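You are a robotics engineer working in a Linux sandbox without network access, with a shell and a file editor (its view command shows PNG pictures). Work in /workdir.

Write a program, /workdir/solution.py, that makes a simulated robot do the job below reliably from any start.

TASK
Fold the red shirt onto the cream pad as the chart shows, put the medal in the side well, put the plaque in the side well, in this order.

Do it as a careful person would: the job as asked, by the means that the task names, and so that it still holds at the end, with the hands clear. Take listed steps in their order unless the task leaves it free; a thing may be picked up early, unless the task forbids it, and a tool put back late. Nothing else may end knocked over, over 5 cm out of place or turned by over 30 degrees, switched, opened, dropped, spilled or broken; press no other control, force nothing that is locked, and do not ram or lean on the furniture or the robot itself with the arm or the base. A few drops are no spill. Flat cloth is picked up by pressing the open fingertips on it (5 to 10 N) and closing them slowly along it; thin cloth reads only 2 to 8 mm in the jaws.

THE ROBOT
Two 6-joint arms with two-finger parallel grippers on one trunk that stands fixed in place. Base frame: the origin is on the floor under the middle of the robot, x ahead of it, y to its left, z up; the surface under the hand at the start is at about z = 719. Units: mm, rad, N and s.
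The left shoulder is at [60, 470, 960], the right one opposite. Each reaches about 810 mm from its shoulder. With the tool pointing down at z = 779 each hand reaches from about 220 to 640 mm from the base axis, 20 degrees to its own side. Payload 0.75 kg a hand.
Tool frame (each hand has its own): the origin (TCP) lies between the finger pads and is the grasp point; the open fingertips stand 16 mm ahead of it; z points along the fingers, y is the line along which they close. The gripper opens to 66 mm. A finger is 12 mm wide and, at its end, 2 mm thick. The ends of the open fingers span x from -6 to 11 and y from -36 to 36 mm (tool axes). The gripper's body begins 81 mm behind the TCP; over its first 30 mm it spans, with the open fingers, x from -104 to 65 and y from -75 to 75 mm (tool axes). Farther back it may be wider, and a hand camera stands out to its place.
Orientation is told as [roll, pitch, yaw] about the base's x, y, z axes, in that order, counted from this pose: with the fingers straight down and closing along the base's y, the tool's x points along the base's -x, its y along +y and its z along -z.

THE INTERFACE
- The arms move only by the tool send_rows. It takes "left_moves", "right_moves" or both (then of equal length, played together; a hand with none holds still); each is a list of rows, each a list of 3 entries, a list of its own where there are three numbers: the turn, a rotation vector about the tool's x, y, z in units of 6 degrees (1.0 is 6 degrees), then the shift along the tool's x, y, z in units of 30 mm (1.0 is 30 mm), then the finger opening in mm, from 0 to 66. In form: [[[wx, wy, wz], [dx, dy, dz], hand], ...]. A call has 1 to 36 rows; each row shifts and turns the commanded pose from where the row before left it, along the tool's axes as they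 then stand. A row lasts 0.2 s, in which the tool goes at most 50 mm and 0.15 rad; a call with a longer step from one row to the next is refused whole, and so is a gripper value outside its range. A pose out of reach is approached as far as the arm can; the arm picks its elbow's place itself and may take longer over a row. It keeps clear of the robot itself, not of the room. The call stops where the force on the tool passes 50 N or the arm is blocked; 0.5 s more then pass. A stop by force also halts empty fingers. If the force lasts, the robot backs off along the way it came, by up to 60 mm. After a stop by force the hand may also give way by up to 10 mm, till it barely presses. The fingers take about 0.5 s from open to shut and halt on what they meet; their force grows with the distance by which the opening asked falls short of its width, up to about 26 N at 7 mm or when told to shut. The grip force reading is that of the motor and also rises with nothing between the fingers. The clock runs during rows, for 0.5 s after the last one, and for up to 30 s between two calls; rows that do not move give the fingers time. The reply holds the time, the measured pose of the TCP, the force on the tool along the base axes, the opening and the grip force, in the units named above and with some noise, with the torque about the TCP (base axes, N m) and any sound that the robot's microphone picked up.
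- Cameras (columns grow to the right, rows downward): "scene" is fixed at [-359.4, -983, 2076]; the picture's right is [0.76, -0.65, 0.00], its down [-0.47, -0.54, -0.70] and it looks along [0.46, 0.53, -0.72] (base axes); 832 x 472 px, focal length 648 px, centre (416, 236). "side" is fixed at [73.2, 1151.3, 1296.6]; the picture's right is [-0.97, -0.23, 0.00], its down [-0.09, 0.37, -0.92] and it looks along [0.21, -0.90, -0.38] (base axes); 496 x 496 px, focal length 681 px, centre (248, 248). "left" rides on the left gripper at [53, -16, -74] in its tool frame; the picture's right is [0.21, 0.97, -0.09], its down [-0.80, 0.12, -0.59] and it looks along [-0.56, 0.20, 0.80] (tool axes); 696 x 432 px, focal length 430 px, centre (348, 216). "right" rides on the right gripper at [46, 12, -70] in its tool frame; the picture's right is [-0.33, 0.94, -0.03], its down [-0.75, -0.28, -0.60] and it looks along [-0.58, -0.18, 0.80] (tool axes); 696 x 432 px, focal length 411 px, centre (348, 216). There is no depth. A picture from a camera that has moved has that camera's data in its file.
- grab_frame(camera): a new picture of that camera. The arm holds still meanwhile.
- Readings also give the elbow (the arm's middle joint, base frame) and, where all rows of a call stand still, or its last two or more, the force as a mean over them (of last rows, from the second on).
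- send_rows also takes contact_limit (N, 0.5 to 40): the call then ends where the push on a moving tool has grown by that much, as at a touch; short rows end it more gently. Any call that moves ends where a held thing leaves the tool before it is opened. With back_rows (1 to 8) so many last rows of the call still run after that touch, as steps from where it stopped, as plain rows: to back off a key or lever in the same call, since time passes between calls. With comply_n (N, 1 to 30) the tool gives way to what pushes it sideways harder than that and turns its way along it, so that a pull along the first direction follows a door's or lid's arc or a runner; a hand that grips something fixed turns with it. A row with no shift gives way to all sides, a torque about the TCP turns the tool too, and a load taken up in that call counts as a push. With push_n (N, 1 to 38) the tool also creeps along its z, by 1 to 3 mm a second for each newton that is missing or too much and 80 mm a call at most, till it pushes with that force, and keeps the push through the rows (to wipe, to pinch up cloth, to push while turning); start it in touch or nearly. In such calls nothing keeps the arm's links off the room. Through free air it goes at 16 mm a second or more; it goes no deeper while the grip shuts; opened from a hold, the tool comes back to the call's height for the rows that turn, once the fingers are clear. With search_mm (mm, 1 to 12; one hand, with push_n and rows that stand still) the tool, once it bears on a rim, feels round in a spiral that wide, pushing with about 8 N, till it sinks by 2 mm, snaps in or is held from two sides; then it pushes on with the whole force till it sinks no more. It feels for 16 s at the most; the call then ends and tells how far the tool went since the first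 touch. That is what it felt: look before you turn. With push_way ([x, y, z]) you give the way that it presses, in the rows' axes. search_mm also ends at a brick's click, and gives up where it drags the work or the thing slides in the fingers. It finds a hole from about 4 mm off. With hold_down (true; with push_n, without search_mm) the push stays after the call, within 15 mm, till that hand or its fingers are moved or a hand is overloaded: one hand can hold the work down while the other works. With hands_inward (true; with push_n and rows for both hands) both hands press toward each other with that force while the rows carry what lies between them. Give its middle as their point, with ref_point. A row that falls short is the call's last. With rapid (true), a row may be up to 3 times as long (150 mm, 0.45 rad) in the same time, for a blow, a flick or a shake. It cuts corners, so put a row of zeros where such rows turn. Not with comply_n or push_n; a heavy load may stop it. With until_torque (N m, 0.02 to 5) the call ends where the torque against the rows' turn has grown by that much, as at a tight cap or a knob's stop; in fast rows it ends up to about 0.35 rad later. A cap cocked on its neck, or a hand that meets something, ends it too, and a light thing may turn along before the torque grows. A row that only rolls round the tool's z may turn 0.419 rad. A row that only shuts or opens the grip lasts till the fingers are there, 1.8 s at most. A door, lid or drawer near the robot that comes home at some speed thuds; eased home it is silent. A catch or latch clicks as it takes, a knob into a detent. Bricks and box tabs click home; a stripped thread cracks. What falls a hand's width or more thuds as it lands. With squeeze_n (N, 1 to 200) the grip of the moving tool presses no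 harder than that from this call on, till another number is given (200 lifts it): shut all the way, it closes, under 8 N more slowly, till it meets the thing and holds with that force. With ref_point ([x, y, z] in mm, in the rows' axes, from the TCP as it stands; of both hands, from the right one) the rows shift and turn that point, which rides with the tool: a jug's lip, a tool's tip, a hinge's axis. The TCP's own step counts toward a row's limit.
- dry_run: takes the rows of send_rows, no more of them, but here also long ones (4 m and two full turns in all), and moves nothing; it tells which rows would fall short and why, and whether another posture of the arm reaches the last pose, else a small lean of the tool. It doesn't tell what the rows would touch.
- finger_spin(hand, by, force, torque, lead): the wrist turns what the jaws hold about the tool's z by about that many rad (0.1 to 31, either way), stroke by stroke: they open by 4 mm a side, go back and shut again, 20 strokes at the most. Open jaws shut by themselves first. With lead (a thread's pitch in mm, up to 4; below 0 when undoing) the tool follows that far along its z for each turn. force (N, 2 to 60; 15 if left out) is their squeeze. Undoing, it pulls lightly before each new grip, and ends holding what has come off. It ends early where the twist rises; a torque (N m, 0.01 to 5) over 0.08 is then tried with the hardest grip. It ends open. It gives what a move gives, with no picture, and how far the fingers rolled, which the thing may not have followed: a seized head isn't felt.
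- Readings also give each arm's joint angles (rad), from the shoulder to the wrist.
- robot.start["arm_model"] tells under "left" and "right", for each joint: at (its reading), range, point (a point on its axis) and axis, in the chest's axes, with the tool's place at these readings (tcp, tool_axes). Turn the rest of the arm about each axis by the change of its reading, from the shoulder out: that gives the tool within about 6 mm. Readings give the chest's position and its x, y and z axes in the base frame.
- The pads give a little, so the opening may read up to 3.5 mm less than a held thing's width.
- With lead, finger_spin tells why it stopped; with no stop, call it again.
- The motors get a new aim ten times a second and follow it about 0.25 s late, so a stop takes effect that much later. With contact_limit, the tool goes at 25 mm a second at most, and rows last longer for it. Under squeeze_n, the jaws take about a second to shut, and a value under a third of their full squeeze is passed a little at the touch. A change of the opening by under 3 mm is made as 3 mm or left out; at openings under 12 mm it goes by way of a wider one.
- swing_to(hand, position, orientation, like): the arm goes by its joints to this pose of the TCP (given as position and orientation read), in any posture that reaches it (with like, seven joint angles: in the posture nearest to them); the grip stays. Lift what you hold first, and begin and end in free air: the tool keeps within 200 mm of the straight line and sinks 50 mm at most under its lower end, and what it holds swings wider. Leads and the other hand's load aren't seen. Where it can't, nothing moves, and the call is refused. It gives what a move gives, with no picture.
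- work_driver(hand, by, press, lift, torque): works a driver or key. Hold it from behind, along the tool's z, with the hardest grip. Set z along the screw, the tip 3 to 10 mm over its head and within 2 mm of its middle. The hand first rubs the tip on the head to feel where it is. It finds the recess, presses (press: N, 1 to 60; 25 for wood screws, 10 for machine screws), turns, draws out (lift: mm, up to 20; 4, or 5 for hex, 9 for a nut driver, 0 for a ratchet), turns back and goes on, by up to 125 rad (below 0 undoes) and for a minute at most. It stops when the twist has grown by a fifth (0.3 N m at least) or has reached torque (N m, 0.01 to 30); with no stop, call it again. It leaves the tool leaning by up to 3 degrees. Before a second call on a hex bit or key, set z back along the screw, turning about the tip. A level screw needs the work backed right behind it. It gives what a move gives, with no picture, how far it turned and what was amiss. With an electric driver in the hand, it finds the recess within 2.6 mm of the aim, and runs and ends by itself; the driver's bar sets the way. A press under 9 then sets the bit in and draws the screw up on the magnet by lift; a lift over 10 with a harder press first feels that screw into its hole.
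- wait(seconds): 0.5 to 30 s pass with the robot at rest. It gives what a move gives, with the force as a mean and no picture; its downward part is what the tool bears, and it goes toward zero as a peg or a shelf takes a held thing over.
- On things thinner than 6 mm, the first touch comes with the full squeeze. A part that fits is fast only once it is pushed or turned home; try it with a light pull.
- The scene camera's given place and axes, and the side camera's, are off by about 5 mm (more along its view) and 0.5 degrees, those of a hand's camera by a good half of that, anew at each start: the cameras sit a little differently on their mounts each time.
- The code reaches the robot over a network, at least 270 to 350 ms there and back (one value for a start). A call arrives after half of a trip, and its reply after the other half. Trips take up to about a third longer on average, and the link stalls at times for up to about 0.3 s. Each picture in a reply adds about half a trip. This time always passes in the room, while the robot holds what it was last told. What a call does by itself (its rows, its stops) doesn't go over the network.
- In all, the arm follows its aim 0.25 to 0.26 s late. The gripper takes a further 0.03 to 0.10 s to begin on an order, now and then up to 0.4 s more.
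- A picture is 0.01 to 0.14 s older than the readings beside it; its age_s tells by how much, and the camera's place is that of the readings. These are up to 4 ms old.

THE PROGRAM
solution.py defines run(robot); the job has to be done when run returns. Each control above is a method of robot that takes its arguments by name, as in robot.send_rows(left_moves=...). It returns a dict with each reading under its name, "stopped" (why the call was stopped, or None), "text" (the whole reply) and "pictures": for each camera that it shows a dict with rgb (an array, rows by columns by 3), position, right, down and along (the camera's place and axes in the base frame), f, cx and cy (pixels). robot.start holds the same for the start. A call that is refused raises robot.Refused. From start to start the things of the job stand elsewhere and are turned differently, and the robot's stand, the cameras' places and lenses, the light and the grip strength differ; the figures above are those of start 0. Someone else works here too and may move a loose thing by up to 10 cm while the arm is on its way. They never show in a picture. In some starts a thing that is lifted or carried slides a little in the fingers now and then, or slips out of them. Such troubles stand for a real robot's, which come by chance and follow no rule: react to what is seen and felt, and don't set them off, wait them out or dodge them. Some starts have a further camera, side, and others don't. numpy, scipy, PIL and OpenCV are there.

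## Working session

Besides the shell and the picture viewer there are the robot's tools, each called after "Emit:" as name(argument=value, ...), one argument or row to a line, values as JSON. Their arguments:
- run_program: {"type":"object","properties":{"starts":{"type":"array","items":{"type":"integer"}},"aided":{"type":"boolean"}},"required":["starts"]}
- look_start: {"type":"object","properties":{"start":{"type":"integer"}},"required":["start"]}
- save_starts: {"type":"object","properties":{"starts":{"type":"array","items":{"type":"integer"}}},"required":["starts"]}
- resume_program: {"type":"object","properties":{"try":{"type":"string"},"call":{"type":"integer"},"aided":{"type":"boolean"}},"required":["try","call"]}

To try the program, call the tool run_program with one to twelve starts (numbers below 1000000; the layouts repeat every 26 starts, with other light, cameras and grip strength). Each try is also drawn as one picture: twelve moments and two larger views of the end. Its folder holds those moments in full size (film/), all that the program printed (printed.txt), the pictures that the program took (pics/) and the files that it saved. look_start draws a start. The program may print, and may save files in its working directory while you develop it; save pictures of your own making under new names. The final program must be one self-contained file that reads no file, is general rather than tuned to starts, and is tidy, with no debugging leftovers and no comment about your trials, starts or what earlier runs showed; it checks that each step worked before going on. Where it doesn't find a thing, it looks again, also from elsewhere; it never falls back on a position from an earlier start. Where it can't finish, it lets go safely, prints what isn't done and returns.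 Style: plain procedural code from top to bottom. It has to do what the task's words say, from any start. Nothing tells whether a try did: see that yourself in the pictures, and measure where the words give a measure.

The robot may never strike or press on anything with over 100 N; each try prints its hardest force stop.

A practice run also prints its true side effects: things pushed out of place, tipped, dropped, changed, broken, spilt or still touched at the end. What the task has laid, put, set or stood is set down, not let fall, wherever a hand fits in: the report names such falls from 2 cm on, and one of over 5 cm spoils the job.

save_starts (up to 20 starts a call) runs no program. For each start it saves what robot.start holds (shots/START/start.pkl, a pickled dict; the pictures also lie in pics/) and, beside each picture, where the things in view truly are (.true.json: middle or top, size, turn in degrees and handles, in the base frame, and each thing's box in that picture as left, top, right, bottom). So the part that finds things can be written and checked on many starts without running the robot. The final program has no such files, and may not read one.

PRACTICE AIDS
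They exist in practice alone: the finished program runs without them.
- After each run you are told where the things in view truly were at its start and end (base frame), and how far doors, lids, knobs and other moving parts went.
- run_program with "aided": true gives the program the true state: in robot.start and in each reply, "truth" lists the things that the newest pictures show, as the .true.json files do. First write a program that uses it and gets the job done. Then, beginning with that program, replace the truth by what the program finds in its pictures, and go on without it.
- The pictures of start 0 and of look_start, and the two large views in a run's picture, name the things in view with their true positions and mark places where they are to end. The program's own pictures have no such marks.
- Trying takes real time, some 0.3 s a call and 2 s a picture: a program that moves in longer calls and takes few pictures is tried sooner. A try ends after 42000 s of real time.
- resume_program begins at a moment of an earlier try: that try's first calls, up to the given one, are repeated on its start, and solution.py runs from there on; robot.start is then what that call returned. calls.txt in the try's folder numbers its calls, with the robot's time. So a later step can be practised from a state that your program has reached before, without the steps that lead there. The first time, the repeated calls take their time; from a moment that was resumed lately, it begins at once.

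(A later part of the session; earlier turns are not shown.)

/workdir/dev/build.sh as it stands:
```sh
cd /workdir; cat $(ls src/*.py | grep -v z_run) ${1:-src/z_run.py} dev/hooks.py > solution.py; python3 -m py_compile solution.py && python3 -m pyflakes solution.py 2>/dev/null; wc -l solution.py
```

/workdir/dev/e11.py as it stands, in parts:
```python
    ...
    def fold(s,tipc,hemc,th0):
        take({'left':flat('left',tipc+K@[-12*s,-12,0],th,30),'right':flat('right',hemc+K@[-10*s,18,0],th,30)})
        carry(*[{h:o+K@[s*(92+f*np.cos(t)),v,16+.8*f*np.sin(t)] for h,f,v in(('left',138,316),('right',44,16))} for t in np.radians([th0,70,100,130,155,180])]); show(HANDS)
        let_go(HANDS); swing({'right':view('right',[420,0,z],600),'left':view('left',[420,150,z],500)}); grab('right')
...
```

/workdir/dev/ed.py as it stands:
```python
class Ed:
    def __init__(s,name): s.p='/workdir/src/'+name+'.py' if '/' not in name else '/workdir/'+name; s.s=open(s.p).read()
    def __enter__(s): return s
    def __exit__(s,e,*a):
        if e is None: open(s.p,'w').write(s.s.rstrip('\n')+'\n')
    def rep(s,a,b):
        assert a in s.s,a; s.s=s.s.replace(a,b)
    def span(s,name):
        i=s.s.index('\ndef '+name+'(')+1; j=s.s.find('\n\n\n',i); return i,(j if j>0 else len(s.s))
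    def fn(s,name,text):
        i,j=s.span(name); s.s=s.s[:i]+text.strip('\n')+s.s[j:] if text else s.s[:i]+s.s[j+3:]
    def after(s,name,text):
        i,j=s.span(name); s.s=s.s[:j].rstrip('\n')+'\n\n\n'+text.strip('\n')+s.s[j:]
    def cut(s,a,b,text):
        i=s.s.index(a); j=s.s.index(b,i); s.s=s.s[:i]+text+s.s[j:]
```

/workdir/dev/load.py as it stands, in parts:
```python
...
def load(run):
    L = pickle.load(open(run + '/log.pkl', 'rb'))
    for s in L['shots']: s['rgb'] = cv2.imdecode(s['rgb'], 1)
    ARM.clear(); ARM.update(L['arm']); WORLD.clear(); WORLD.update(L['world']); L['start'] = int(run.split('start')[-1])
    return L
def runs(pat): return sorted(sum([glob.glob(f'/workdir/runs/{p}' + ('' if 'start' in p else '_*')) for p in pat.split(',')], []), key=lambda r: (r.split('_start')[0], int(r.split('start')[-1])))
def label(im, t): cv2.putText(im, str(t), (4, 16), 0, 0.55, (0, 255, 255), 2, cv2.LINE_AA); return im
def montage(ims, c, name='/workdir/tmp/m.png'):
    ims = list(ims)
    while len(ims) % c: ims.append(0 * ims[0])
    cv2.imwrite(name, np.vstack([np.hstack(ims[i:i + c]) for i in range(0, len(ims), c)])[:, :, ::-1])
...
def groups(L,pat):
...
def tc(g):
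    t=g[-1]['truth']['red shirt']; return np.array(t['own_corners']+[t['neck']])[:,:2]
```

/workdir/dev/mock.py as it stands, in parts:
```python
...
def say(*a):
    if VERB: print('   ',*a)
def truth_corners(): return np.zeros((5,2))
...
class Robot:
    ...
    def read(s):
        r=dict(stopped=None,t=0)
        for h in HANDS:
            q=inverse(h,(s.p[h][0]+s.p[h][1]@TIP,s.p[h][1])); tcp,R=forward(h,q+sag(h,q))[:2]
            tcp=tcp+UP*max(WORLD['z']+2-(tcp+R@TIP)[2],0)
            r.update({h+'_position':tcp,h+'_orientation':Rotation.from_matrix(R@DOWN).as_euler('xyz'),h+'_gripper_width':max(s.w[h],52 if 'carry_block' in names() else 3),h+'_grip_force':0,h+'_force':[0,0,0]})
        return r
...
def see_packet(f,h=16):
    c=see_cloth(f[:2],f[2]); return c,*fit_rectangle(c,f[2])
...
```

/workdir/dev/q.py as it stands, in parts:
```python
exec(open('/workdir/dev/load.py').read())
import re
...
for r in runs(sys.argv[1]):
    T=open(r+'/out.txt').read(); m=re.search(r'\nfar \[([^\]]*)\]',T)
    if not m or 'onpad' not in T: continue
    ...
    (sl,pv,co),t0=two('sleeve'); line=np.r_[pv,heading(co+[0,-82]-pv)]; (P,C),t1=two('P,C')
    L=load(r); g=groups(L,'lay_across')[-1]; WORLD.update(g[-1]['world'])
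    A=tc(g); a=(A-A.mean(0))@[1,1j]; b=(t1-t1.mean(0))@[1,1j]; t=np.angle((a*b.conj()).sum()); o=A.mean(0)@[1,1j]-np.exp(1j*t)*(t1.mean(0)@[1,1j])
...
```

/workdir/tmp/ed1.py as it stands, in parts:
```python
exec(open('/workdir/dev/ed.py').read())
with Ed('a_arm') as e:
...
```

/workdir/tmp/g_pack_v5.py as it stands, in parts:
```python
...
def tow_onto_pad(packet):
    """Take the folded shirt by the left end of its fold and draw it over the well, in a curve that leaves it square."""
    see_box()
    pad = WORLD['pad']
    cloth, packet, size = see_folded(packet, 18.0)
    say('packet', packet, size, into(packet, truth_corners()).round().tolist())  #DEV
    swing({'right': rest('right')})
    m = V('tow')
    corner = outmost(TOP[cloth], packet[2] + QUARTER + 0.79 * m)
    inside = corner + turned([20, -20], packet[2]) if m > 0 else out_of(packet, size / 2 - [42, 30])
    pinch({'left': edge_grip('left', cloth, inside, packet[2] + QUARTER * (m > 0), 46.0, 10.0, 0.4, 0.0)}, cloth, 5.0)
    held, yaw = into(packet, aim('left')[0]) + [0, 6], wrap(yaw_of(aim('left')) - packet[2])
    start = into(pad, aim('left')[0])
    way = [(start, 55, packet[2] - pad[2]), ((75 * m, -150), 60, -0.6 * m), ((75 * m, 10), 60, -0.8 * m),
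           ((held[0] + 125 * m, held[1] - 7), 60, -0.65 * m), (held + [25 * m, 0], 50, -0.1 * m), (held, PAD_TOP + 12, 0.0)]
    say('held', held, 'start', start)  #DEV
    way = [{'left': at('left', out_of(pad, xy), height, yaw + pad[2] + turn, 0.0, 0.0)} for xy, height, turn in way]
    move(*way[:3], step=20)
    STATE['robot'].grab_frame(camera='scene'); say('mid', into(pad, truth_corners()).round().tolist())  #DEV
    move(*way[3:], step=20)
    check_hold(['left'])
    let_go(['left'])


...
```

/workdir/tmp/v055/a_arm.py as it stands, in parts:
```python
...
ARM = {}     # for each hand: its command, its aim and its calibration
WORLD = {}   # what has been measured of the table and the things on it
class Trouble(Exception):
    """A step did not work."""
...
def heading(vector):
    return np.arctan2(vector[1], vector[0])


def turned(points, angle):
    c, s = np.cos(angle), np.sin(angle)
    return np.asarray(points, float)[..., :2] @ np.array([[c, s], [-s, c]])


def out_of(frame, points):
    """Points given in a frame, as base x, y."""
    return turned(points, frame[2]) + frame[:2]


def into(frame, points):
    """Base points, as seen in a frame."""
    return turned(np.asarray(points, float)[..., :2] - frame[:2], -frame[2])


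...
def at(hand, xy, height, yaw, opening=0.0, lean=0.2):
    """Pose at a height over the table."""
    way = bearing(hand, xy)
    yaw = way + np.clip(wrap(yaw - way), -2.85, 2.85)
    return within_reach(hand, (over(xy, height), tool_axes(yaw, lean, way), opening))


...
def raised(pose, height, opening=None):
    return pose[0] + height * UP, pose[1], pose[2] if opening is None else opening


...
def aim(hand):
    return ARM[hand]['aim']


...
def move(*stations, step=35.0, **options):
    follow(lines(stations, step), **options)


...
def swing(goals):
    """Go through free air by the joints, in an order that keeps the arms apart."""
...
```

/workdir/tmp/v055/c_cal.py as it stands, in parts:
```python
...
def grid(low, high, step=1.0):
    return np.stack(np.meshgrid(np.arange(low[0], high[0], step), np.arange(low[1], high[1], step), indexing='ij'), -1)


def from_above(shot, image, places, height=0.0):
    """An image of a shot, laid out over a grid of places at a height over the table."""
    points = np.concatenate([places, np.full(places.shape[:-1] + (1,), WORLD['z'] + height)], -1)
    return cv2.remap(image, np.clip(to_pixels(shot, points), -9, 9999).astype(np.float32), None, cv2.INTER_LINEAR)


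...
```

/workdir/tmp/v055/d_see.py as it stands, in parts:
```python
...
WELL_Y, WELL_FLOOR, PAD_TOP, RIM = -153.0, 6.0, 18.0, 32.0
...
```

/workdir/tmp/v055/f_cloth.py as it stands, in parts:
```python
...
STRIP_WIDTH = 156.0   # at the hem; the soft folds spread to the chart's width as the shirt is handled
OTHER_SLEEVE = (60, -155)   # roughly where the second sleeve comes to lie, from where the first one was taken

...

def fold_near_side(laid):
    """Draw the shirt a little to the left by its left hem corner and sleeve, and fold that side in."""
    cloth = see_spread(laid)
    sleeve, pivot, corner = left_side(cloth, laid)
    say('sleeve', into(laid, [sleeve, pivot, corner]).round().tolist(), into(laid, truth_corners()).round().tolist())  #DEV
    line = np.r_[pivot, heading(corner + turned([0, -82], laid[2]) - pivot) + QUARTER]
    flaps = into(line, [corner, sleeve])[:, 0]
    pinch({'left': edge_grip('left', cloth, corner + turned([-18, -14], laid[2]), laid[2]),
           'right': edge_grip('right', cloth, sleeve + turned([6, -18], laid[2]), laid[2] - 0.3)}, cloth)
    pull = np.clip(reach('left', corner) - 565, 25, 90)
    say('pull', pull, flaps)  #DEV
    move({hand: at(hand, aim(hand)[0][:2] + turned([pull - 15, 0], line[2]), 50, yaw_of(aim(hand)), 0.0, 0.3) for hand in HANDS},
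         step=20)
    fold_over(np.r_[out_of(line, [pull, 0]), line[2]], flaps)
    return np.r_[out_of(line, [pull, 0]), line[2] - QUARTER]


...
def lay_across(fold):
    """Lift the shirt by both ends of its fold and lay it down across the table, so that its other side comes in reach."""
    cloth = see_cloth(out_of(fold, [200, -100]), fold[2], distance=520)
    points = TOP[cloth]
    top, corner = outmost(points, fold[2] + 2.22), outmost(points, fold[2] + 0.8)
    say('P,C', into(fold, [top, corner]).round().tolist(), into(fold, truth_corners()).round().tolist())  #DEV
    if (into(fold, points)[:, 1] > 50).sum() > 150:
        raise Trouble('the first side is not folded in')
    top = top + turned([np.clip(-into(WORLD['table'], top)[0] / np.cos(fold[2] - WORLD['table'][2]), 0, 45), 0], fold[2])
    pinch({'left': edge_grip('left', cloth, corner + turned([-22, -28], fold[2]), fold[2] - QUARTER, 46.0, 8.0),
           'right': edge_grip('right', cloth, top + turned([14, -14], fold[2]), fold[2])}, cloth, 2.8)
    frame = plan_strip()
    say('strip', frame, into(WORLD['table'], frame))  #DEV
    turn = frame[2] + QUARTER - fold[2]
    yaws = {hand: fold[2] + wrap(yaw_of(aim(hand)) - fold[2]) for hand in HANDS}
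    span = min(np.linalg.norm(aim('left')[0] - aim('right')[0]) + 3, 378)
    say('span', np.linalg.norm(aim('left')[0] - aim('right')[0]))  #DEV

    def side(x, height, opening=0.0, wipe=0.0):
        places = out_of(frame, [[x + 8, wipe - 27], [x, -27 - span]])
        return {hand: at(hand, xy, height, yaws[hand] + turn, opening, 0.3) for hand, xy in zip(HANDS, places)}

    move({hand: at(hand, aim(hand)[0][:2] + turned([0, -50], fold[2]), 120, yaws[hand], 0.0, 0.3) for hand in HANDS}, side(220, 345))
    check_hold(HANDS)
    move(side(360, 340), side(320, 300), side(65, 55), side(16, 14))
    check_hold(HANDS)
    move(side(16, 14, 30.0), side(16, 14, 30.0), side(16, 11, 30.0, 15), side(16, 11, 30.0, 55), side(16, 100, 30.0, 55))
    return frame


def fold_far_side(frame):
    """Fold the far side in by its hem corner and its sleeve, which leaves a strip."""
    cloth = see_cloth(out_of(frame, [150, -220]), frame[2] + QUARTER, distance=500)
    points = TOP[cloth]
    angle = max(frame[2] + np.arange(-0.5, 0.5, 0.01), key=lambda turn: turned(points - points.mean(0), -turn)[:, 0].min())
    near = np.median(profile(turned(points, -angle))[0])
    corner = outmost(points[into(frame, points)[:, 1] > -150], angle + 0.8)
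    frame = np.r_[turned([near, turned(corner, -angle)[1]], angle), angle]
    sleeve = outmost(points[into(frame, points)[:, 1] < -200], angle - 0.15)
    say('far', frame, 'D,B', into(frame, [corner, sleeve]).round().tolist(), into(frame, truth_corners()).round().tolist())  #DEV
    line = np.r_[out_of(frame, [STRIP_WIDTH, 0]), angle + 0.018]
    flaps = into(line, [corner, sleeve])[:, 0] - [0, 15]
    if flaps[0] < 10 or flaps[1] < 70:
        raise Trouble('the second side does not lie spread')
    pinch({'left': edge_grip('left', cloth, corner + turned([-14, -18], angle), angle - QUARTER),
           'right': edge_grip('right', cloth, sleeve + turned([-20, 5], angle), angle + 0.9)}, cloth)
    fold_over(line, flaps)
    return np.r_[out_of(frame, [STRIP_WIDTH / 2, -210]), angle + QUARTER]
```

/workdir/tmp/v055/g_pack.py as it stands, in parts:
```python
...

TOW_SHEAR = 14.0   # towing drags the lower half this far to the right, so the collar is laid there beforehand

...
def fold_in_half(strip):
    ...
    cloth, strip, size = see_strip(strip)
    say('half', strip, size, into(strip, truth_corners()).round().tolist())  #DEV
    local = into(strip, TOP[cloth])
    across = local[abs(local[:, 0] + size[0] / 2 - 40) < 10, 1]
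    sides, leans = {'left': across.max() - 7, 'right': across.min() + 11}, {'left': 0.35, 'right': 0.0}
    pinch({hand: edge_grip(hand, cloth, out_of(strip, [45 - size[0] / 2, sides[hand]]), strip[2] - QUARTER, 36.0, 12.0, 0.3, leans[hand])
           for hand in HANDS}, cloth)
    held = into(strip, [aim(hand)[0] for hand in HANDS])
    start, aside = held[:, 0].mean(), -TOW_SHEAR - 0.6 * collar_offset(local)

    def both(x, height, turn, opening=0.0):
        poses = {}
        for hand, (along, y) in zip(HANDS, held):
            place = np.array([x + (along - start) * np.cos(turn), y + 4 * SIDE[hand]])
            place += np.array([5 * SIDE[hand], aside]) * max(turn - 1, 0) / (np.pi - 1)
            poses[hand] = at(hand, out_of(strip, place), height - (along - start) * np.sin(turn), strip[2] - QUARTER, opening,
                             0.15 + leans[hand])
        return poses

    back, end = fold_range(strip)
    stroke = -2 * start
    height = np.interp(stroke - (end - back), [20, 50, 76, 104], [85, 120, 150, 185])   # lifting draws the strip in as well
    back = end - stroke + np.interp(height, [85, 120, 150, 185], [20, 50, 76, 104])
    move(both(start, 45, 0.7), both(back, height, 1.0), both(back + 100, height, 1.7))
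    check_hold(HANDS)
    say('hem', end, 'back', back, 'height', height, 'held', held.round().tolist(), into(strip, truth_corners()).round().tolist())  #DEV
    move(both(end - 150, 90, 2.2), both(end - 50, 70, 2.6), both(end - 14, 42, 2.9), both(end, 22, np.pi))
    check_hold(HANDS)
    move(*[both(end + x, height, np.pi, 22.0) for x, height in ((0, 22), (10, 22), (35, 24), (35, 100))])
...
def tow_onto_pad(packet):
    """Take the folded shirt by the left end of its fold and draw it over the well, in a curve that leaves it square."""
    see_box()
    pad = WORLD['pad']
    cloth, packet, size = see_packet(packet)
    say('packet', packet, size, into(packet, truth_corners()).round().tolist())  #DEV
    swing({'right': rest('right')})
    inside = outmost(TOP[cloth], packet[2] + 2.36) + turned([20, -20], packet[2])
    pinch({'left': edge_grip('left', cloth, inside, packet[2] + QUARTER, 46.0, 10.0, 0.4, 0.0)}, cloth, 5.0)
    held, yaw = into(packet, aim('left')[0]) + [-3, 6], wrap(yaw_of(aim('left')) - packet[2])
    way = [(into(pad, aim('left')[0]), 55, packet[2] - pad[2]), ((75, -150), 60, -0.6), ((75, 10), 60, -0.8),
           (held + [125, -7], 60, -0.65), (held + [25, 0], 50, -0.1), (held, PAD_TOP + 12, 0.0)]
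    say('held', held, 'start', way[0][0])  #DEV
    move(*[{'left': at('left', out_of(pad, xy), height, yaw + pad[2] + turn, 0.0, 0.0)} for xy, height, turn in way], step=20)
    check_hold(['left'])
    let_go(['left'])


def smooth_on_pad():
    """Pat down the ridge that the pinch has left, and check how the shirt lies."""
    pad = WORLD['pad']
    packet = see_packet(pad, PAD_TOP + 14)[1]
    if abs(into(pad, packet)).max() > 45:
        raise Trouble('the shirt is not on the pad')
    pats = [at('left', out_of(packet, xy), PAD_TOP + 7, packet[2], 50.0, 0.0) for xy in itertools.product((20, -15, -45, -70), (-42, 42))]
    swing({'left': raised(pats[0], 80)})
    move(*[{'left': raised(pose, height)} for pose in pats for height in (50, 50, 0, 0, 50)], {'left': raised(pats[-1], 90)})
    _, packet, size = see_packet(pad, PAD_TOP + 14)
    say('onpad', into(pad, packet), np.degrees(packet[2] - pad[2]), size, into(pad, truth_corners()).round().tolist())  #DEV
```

```bash
cd /workdir && cat > tmp/t.py <<'EOF'
exec(open('/workdir/dev/load.py').read())
import re
cols=[]
for r in runs(sys.argv[1]):
    T=open(r+'/out.txt').read(); L=load(r); ims=[]
    pos=lambda st:[np.array([float(v) for v in m.split()]) for m in re.findall(st+r'/pinch .*\| r \[([^\]]*)\]',T)]
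    for st in ('fold_near_side','lay_across','fold_far_side'):
        g=groups(L,st)[-1]; WORLD.update(g[-1]['world']); t=tc(g); fr=np.r_[t[4],heading(t[:2].mean(0)-t[4])]
        G=out_of(fr,grid((-50,-90),(200,250 if st=='fold_near_side' else 130),1.0)); a=0; w=1e-6
        for sh in g:
            k=from_above(sh,ARM[sh['hand']]['clear'].astype(np.float32),G,6)[...,None]; a=a+k*from_above(sh,sh['rgb'].astype(np.float32),G,6); w=w+k
        im=np.clip(a/w*230/np.percentile((a/w)[...,0],98),0,255).astype(np.uint8).swapaxes(0,1)[::-1].copy()
        for p in pos(st):
            q=into(fr,p); cv2.circle(im,(int(q[0]+50),int(im.shape[0]-90-q[1])),4,(0,255,255),-1)
        ims.append(label(im,L['start']))
    cols.append(np.vstack(ims))
montage(cols,6)
EOF
python3 tmp/t.py 055_start341,055_start358,055_start362,055_start367,055_start342,055_start312
```

```text
(no output)
```

View /workdir/tmp/m.png

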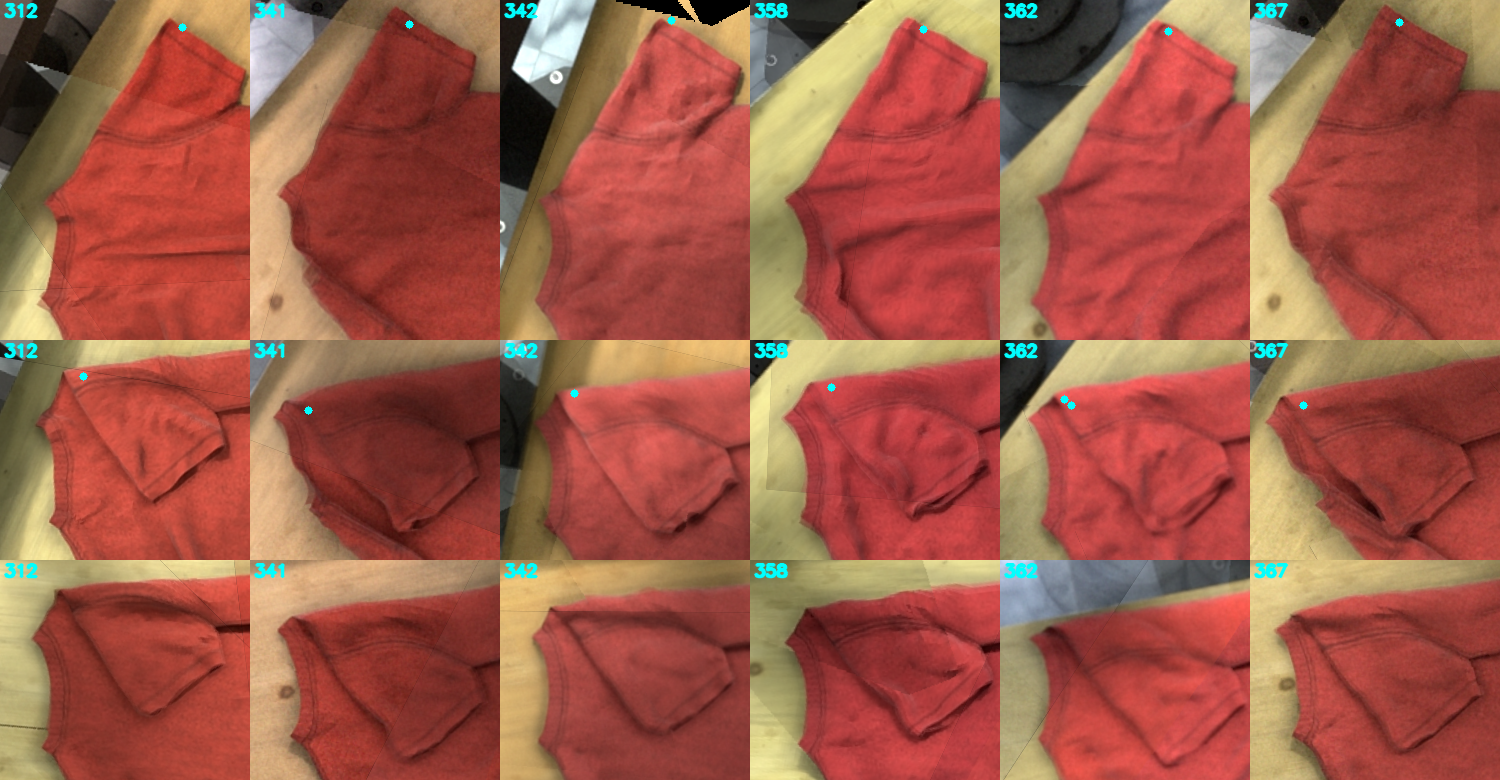

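```bash
cd /workdir && cat > tmp/e.py <<'EOF'
exec(open('/workdir/dev/ed.py').read())
with Ed('f_cloth') as e:
    e.rep("    top = top + turned([np.clip(-into(WORLD['table'], top)[0] / np.cos(fold[2] - WORLD['table'][2]), 0, 45), 0], fold[2])\n",
"""    overhang = -into(WORLD['table'], top)[0] / np.cos(fold[2] - WORLD['table'][2])
    top = top + turned([np.clip(max(overhang, np.linalg.norm(corner - top) - FOLD_LENGTH), 0, 45), 0], fold[2])
""")
    e.rep("OTHER_SLEEVE =","FOLD_LENGTH = 392.0   # from hem to shoulder; beyond it the fold tapers to the collar\nOTHER_SLEEVE =")
    e.rep("span = min(np.linalg.norm(aim('left')[0] - aim('right')[0]) + 3, 378)","span = np.linalg.norm(aim('left')[0] - aim('right')[0])")
with Ed('g_pack') as e:
    e.rep("0.6 * collar_offset","0.3 * collar_offset")
    e.rep("stroke = -2 * start","stroke = -2 * start - 6")
    e.rep("into(packet, aim('left')[0]) + [-3, 6]","into(packet, aim('left')[0]) + [0, 6]")
EOF
python3 tmp/e.py; cat > tmp/t.py <<'EOF'
exec(open('/workdir/dev/load.py').read())
import re
for r in runs(sys.argv[1]):
    T=open(r+'/out.txt').read(); m=re.search(r'\nfar \[([^\]]*)\] D,B (\S+ \S+ \S+ \S+)',T); fr=np.array([float(v) for v in m.group(1).split()]); DB=np.array(eval(m.group(2)))[:,0]
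    v=lambda s:np.array([float(x) for x in s.split()])
    ls=[l for l in T.split('\n') if re.search('fold_far_side/(pinch \||fold_over)',l)]
    L=pickle.load(open(r+'/log.pkl','rb'))
    print(r[-3:],DB,' ; '.join(' '.join('%d(%d,%d)'%(into(fr,v(p))[0],turned(v(e),-fr[2])[0],v(e)[2]) for p,e in re.findall(r'\| . \[([^\]]*)\] e\[([^\]]*)\]',l)) for l in ls),re.search(r'span \d+',T).group(0),[int(v(p)[2]) for p in re.findall(r'\| . \[([^\]]*)\]',ls[0])])
EOF
python3 tmp/t.py 055 2>/dev/null
```

```text
312 [227. 352.] 231(3,6) 350(6,6) ; 172(1,-2) 209(4,3) ; 104(1,-1) -15(5,4) span 369 [3, 5]
341 [236. 316.] 234(3,7) 308(2,6) ; 174(1,0) 197(1,-3) ; 99(3,1) 18(0,-1) span 387 [7, 2]
342 [233. 332.] 233(2,6) 328(4,7) ; 171(0,-2) 202(2,-1) ; 100(1,-1) 1(1,0) span 384 [3, 4]
344 [228. 342.] 234(5,7) 336(0,5) ; 172(2,0) 204(1,5) ; 106(4,2) -6(2,7) span 359 [5, 6]
347 [243. 340.] 246(1,5) 336(5,6) ; 171(-1,0) 207(5,-1) ; 90(-1,0) -4(4,3) span 366 [4, 3]
349 [236. 352.] 237(2,6) 348(5,6) ; 175(2,0) 211(3,2) ; 101(4,2) -15(3,3) span 377 [3, 3]
355 [238. 326.] 235(0,7) 322(5,6) ; 171(0,-5) 204(5,-4) ; 95(0,-3) 9(2,-1) span 342 [4, 6]
358 [230. 333.] 236(5,6) 333(5,6) ; 175(4,1) 205(4,5) ; 106(5,4) 3(4,8) span 378 [6, 5]
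359 [230. 328.] 233(2,6) 323(5,6) ; 173(1,0) 200(0,0) ; 106(4,2) 7(0,1) span 372 [2, 1]
360 [219. 321.] 230(3,7) 314(2,7) ; 170(1,0) 199(1,-2) ; 112(2,1) 12(0,-3) span 382 [6, 2]
362 [233. 316.] 236(3,6) 312(3,6) ; 173(1,0) 198(1,-1) ; 100(3,1) 16(0,-1) span 382 [6, 4]
367 [233. 328.] 239(3,7) 321(2,6) ; 174(2,-2) 200(0,-2) ; 102(3,0) 5(0,0) span 383 [5, 1]
```

```bash
cd /workdir && cat runs/0[45]*/printed.txt | sed -E 's/row [0-9]+/row N/' | cut -c1-110 | sort | uniq -c | sort -rn | head -20; cat > tmp/t.py <<'EOF'
import glob,pickle,numpy as np,os
n=0
for r in sorted(glob.glob('/workdir/runs/0[45]*')):
    if not os.path.exists(r+'/log.pkl'): continue
    L=pickle.load(open(r+'/log.pkl','rb')); S=L['shots']; n+=1
    for a,b in zip(S,S[1:]):
        for k in ('shadow box','medal','plaque','red shirt'):
            if k in a['truth'] and k in b['truth']:
                d=np.linalg.norm(np.subtract(a['truth'][k]['centre'],b['truth'][k]['centre']))
                if d>20 and (k=='shadow box' or (b['n']-a['n']<=3 and (k=='red shirt' or 'park' in b['stage'] or 'survey' in b['stage'] or 'put_in' in b['stage']))): print(r[-12:],k,int(d),b['n'],b['stage'][:40])
print(n)
EOF
python3 tmp/t.py | tail -40
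```

```text
     29 crashed
      7 Carrying the plaque: a move was stopped in row N (right hand): the held thing left the tool; the commanded pos
      7 Carrying the medal: a move was stopped in row N (right hand): the held thing left the tool; the commanded pose
      2 Stopped because the outline of the box is not seen. Not done: folding the shirt onto the pad, putting the meda
      2 Stopped because a move fell short. Not done: folding the shirt onto the pad, putting the medal in the well, pu
      1 Stopped because the pad is not seen. Not done: folding the shirt onto the pad, putting the medal in the well, 
      1 Carrying the plaque: a move was stopped in row N (left hand): the held thing left the tool; the commanded pose
      1 Carrying the medal: a move was stopped: stopped in row N (right hand): the held thing left the tool; the comma
      1 Carrying the medal: a move was stopped in row N (left hand): the held thing left the tool; the commanded pose 
/043_start17 shadow box 79 174 centre_on_pad/see_folded/see_cloth/look
s/043_start3 shadow box 27 180 centre_on_pad/see_folded/see_cloth/look
s/045_start0 red shirt 154 163 tow_onto_pad
s/045_start0 red shirt 108 166 tow_onto_pad
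s/045_start1 red shirt 149 167 tow_onto_pad
s/045_start1 red shirt 86 170 tow_onto_pad
/045_start12 red shirt 133 173 tow_onto_pad
/045_start12 red shirt 91 176 tow_onto_pad
/045_start22 red shirt 100 175 tow_onto_pad
/045_start22 red shirt 82 178 tow_onto_pad
s/045_start3 red shirt 152 162 tow_onto_pad
s/045_start3 red shirt 134 165 tow_onto_pad
s/045_start5 red shirt 152 169 tow_onto_pad
s/045_start5 red shirt 118 172 tow_onto_pad
s/045_start7 red shirt 132 162 tow_onto_pad
s/045_start7 red shirt 89 165 tow_onto_pad
s/045_start8 red shirt 144 171 tow_onto_pad
s/045_start8 red shirt 78 174 tow_onto_pad
131
```

```bash
cd /workdir && cat > tmp/e.py <<'EOF'
exec(open('/workdir/dev/ed.py').read())
with Ed('g_pack') as e:
    e.fn('smooth_on_pad','''
def smooth_on_pad():
    """Pat down the ridge that the pinch has left, and check how the shirt lies."""
    pad = WORLD['pad']
    packet = see_packet(pad, PAD_TOP + 14)[1]
    if abs(into(pad, packet)).max() > 45:
        raise Trouble('the shirt is not on the pad')
    places = out_of(packet, list(itertools.product((20, -15, -45, -70), (-42, 42))))
    pats = [at('left', xy, PAD_TOP + 7, packet[2], 50.0, 0.0) for xy in places]
    swing({'left': raised(pats[0], 80)})
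    move(*[{'left': raised(pose, height)} for pose in pats for height in (50, 50, 0, 0, 50)], {'left': raised(pats[-1], 90)})
    _, packet, size = see_packet(pad, PAD_TOP + 14)
    say('onpad', into(pad, packet), np.degrees(packet[2] - pad[2]), size, into(pad, truth_corners()).round().tolist())  #DEV
    offset, askew = np.linalg.norm(into(pad, packet)), np.degrees(abs(packet[2] - pad[2]))
    print(f'The shirt is {size[0]:.0f} by {size[1]:.0f} mm, {offset:.0f} mm off the middle and {askew:.0f} degrees askew.')
    if max(*abs(size - CHART_SIZE), offset) > 25 or askew > 12:
        print('Not done: folding the shirt as neatly as the chart shows.')
''')
    e.rep("TOW_SHEAR =","CHART_SIZE = np.array([220.0, 180.0])   # length and width of the folded shirt\nTOW_SHEAR =")
EOF
python3 tmp/e.py; sh dev/build.sh; python3 dev/mock.py 2>&1 | tail -12 | cut -c1-100; python3 -c "
print([(l, 364+l) for l in (1,2,5,7,8,10,12,13,14,16,20,24)])"
```

```text
1485 solution.py
The shirt is 218 by 191 mm, 0 mm off the middle and 0 degrees askew.
10 calls 173 rows 1159 {}
The shirt is 219 by 191 mm, 0 mm off the middle and 0 degrees askew.
17 calls 172 rows 1132 {'lay_by_sleeves short right': -22}
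The shirt is 217 by 190 mm, 0 mm off the middle and 0 degrees askew.
20 calls 166 rows 1087 {'lay_by_sleeves short right': -48}
The shirt is 217 by 189 mm, 0 mm off the middle and 0 degrees askew.
22 calls 166 rows 1056 {'turn_strip short left': -7}
The shirt is 217 by 191 mm, 0 mm off the middle and 1 degrees askew.
24 calls 173 rows 1135 {'lay_by_sleeves short right': -100}
The shirt is 217 by 191 mm, 0 mm off the middle and 0 degrees askew.
25 calls 165 rows 1071 {}
[(1, 365), (2, 366), (5, 369), (7, 371), (8, 372), (10, 374), (12, 376), (13, 377), (14, 378), (16, 380), (20, 384), (24, 388)]
```

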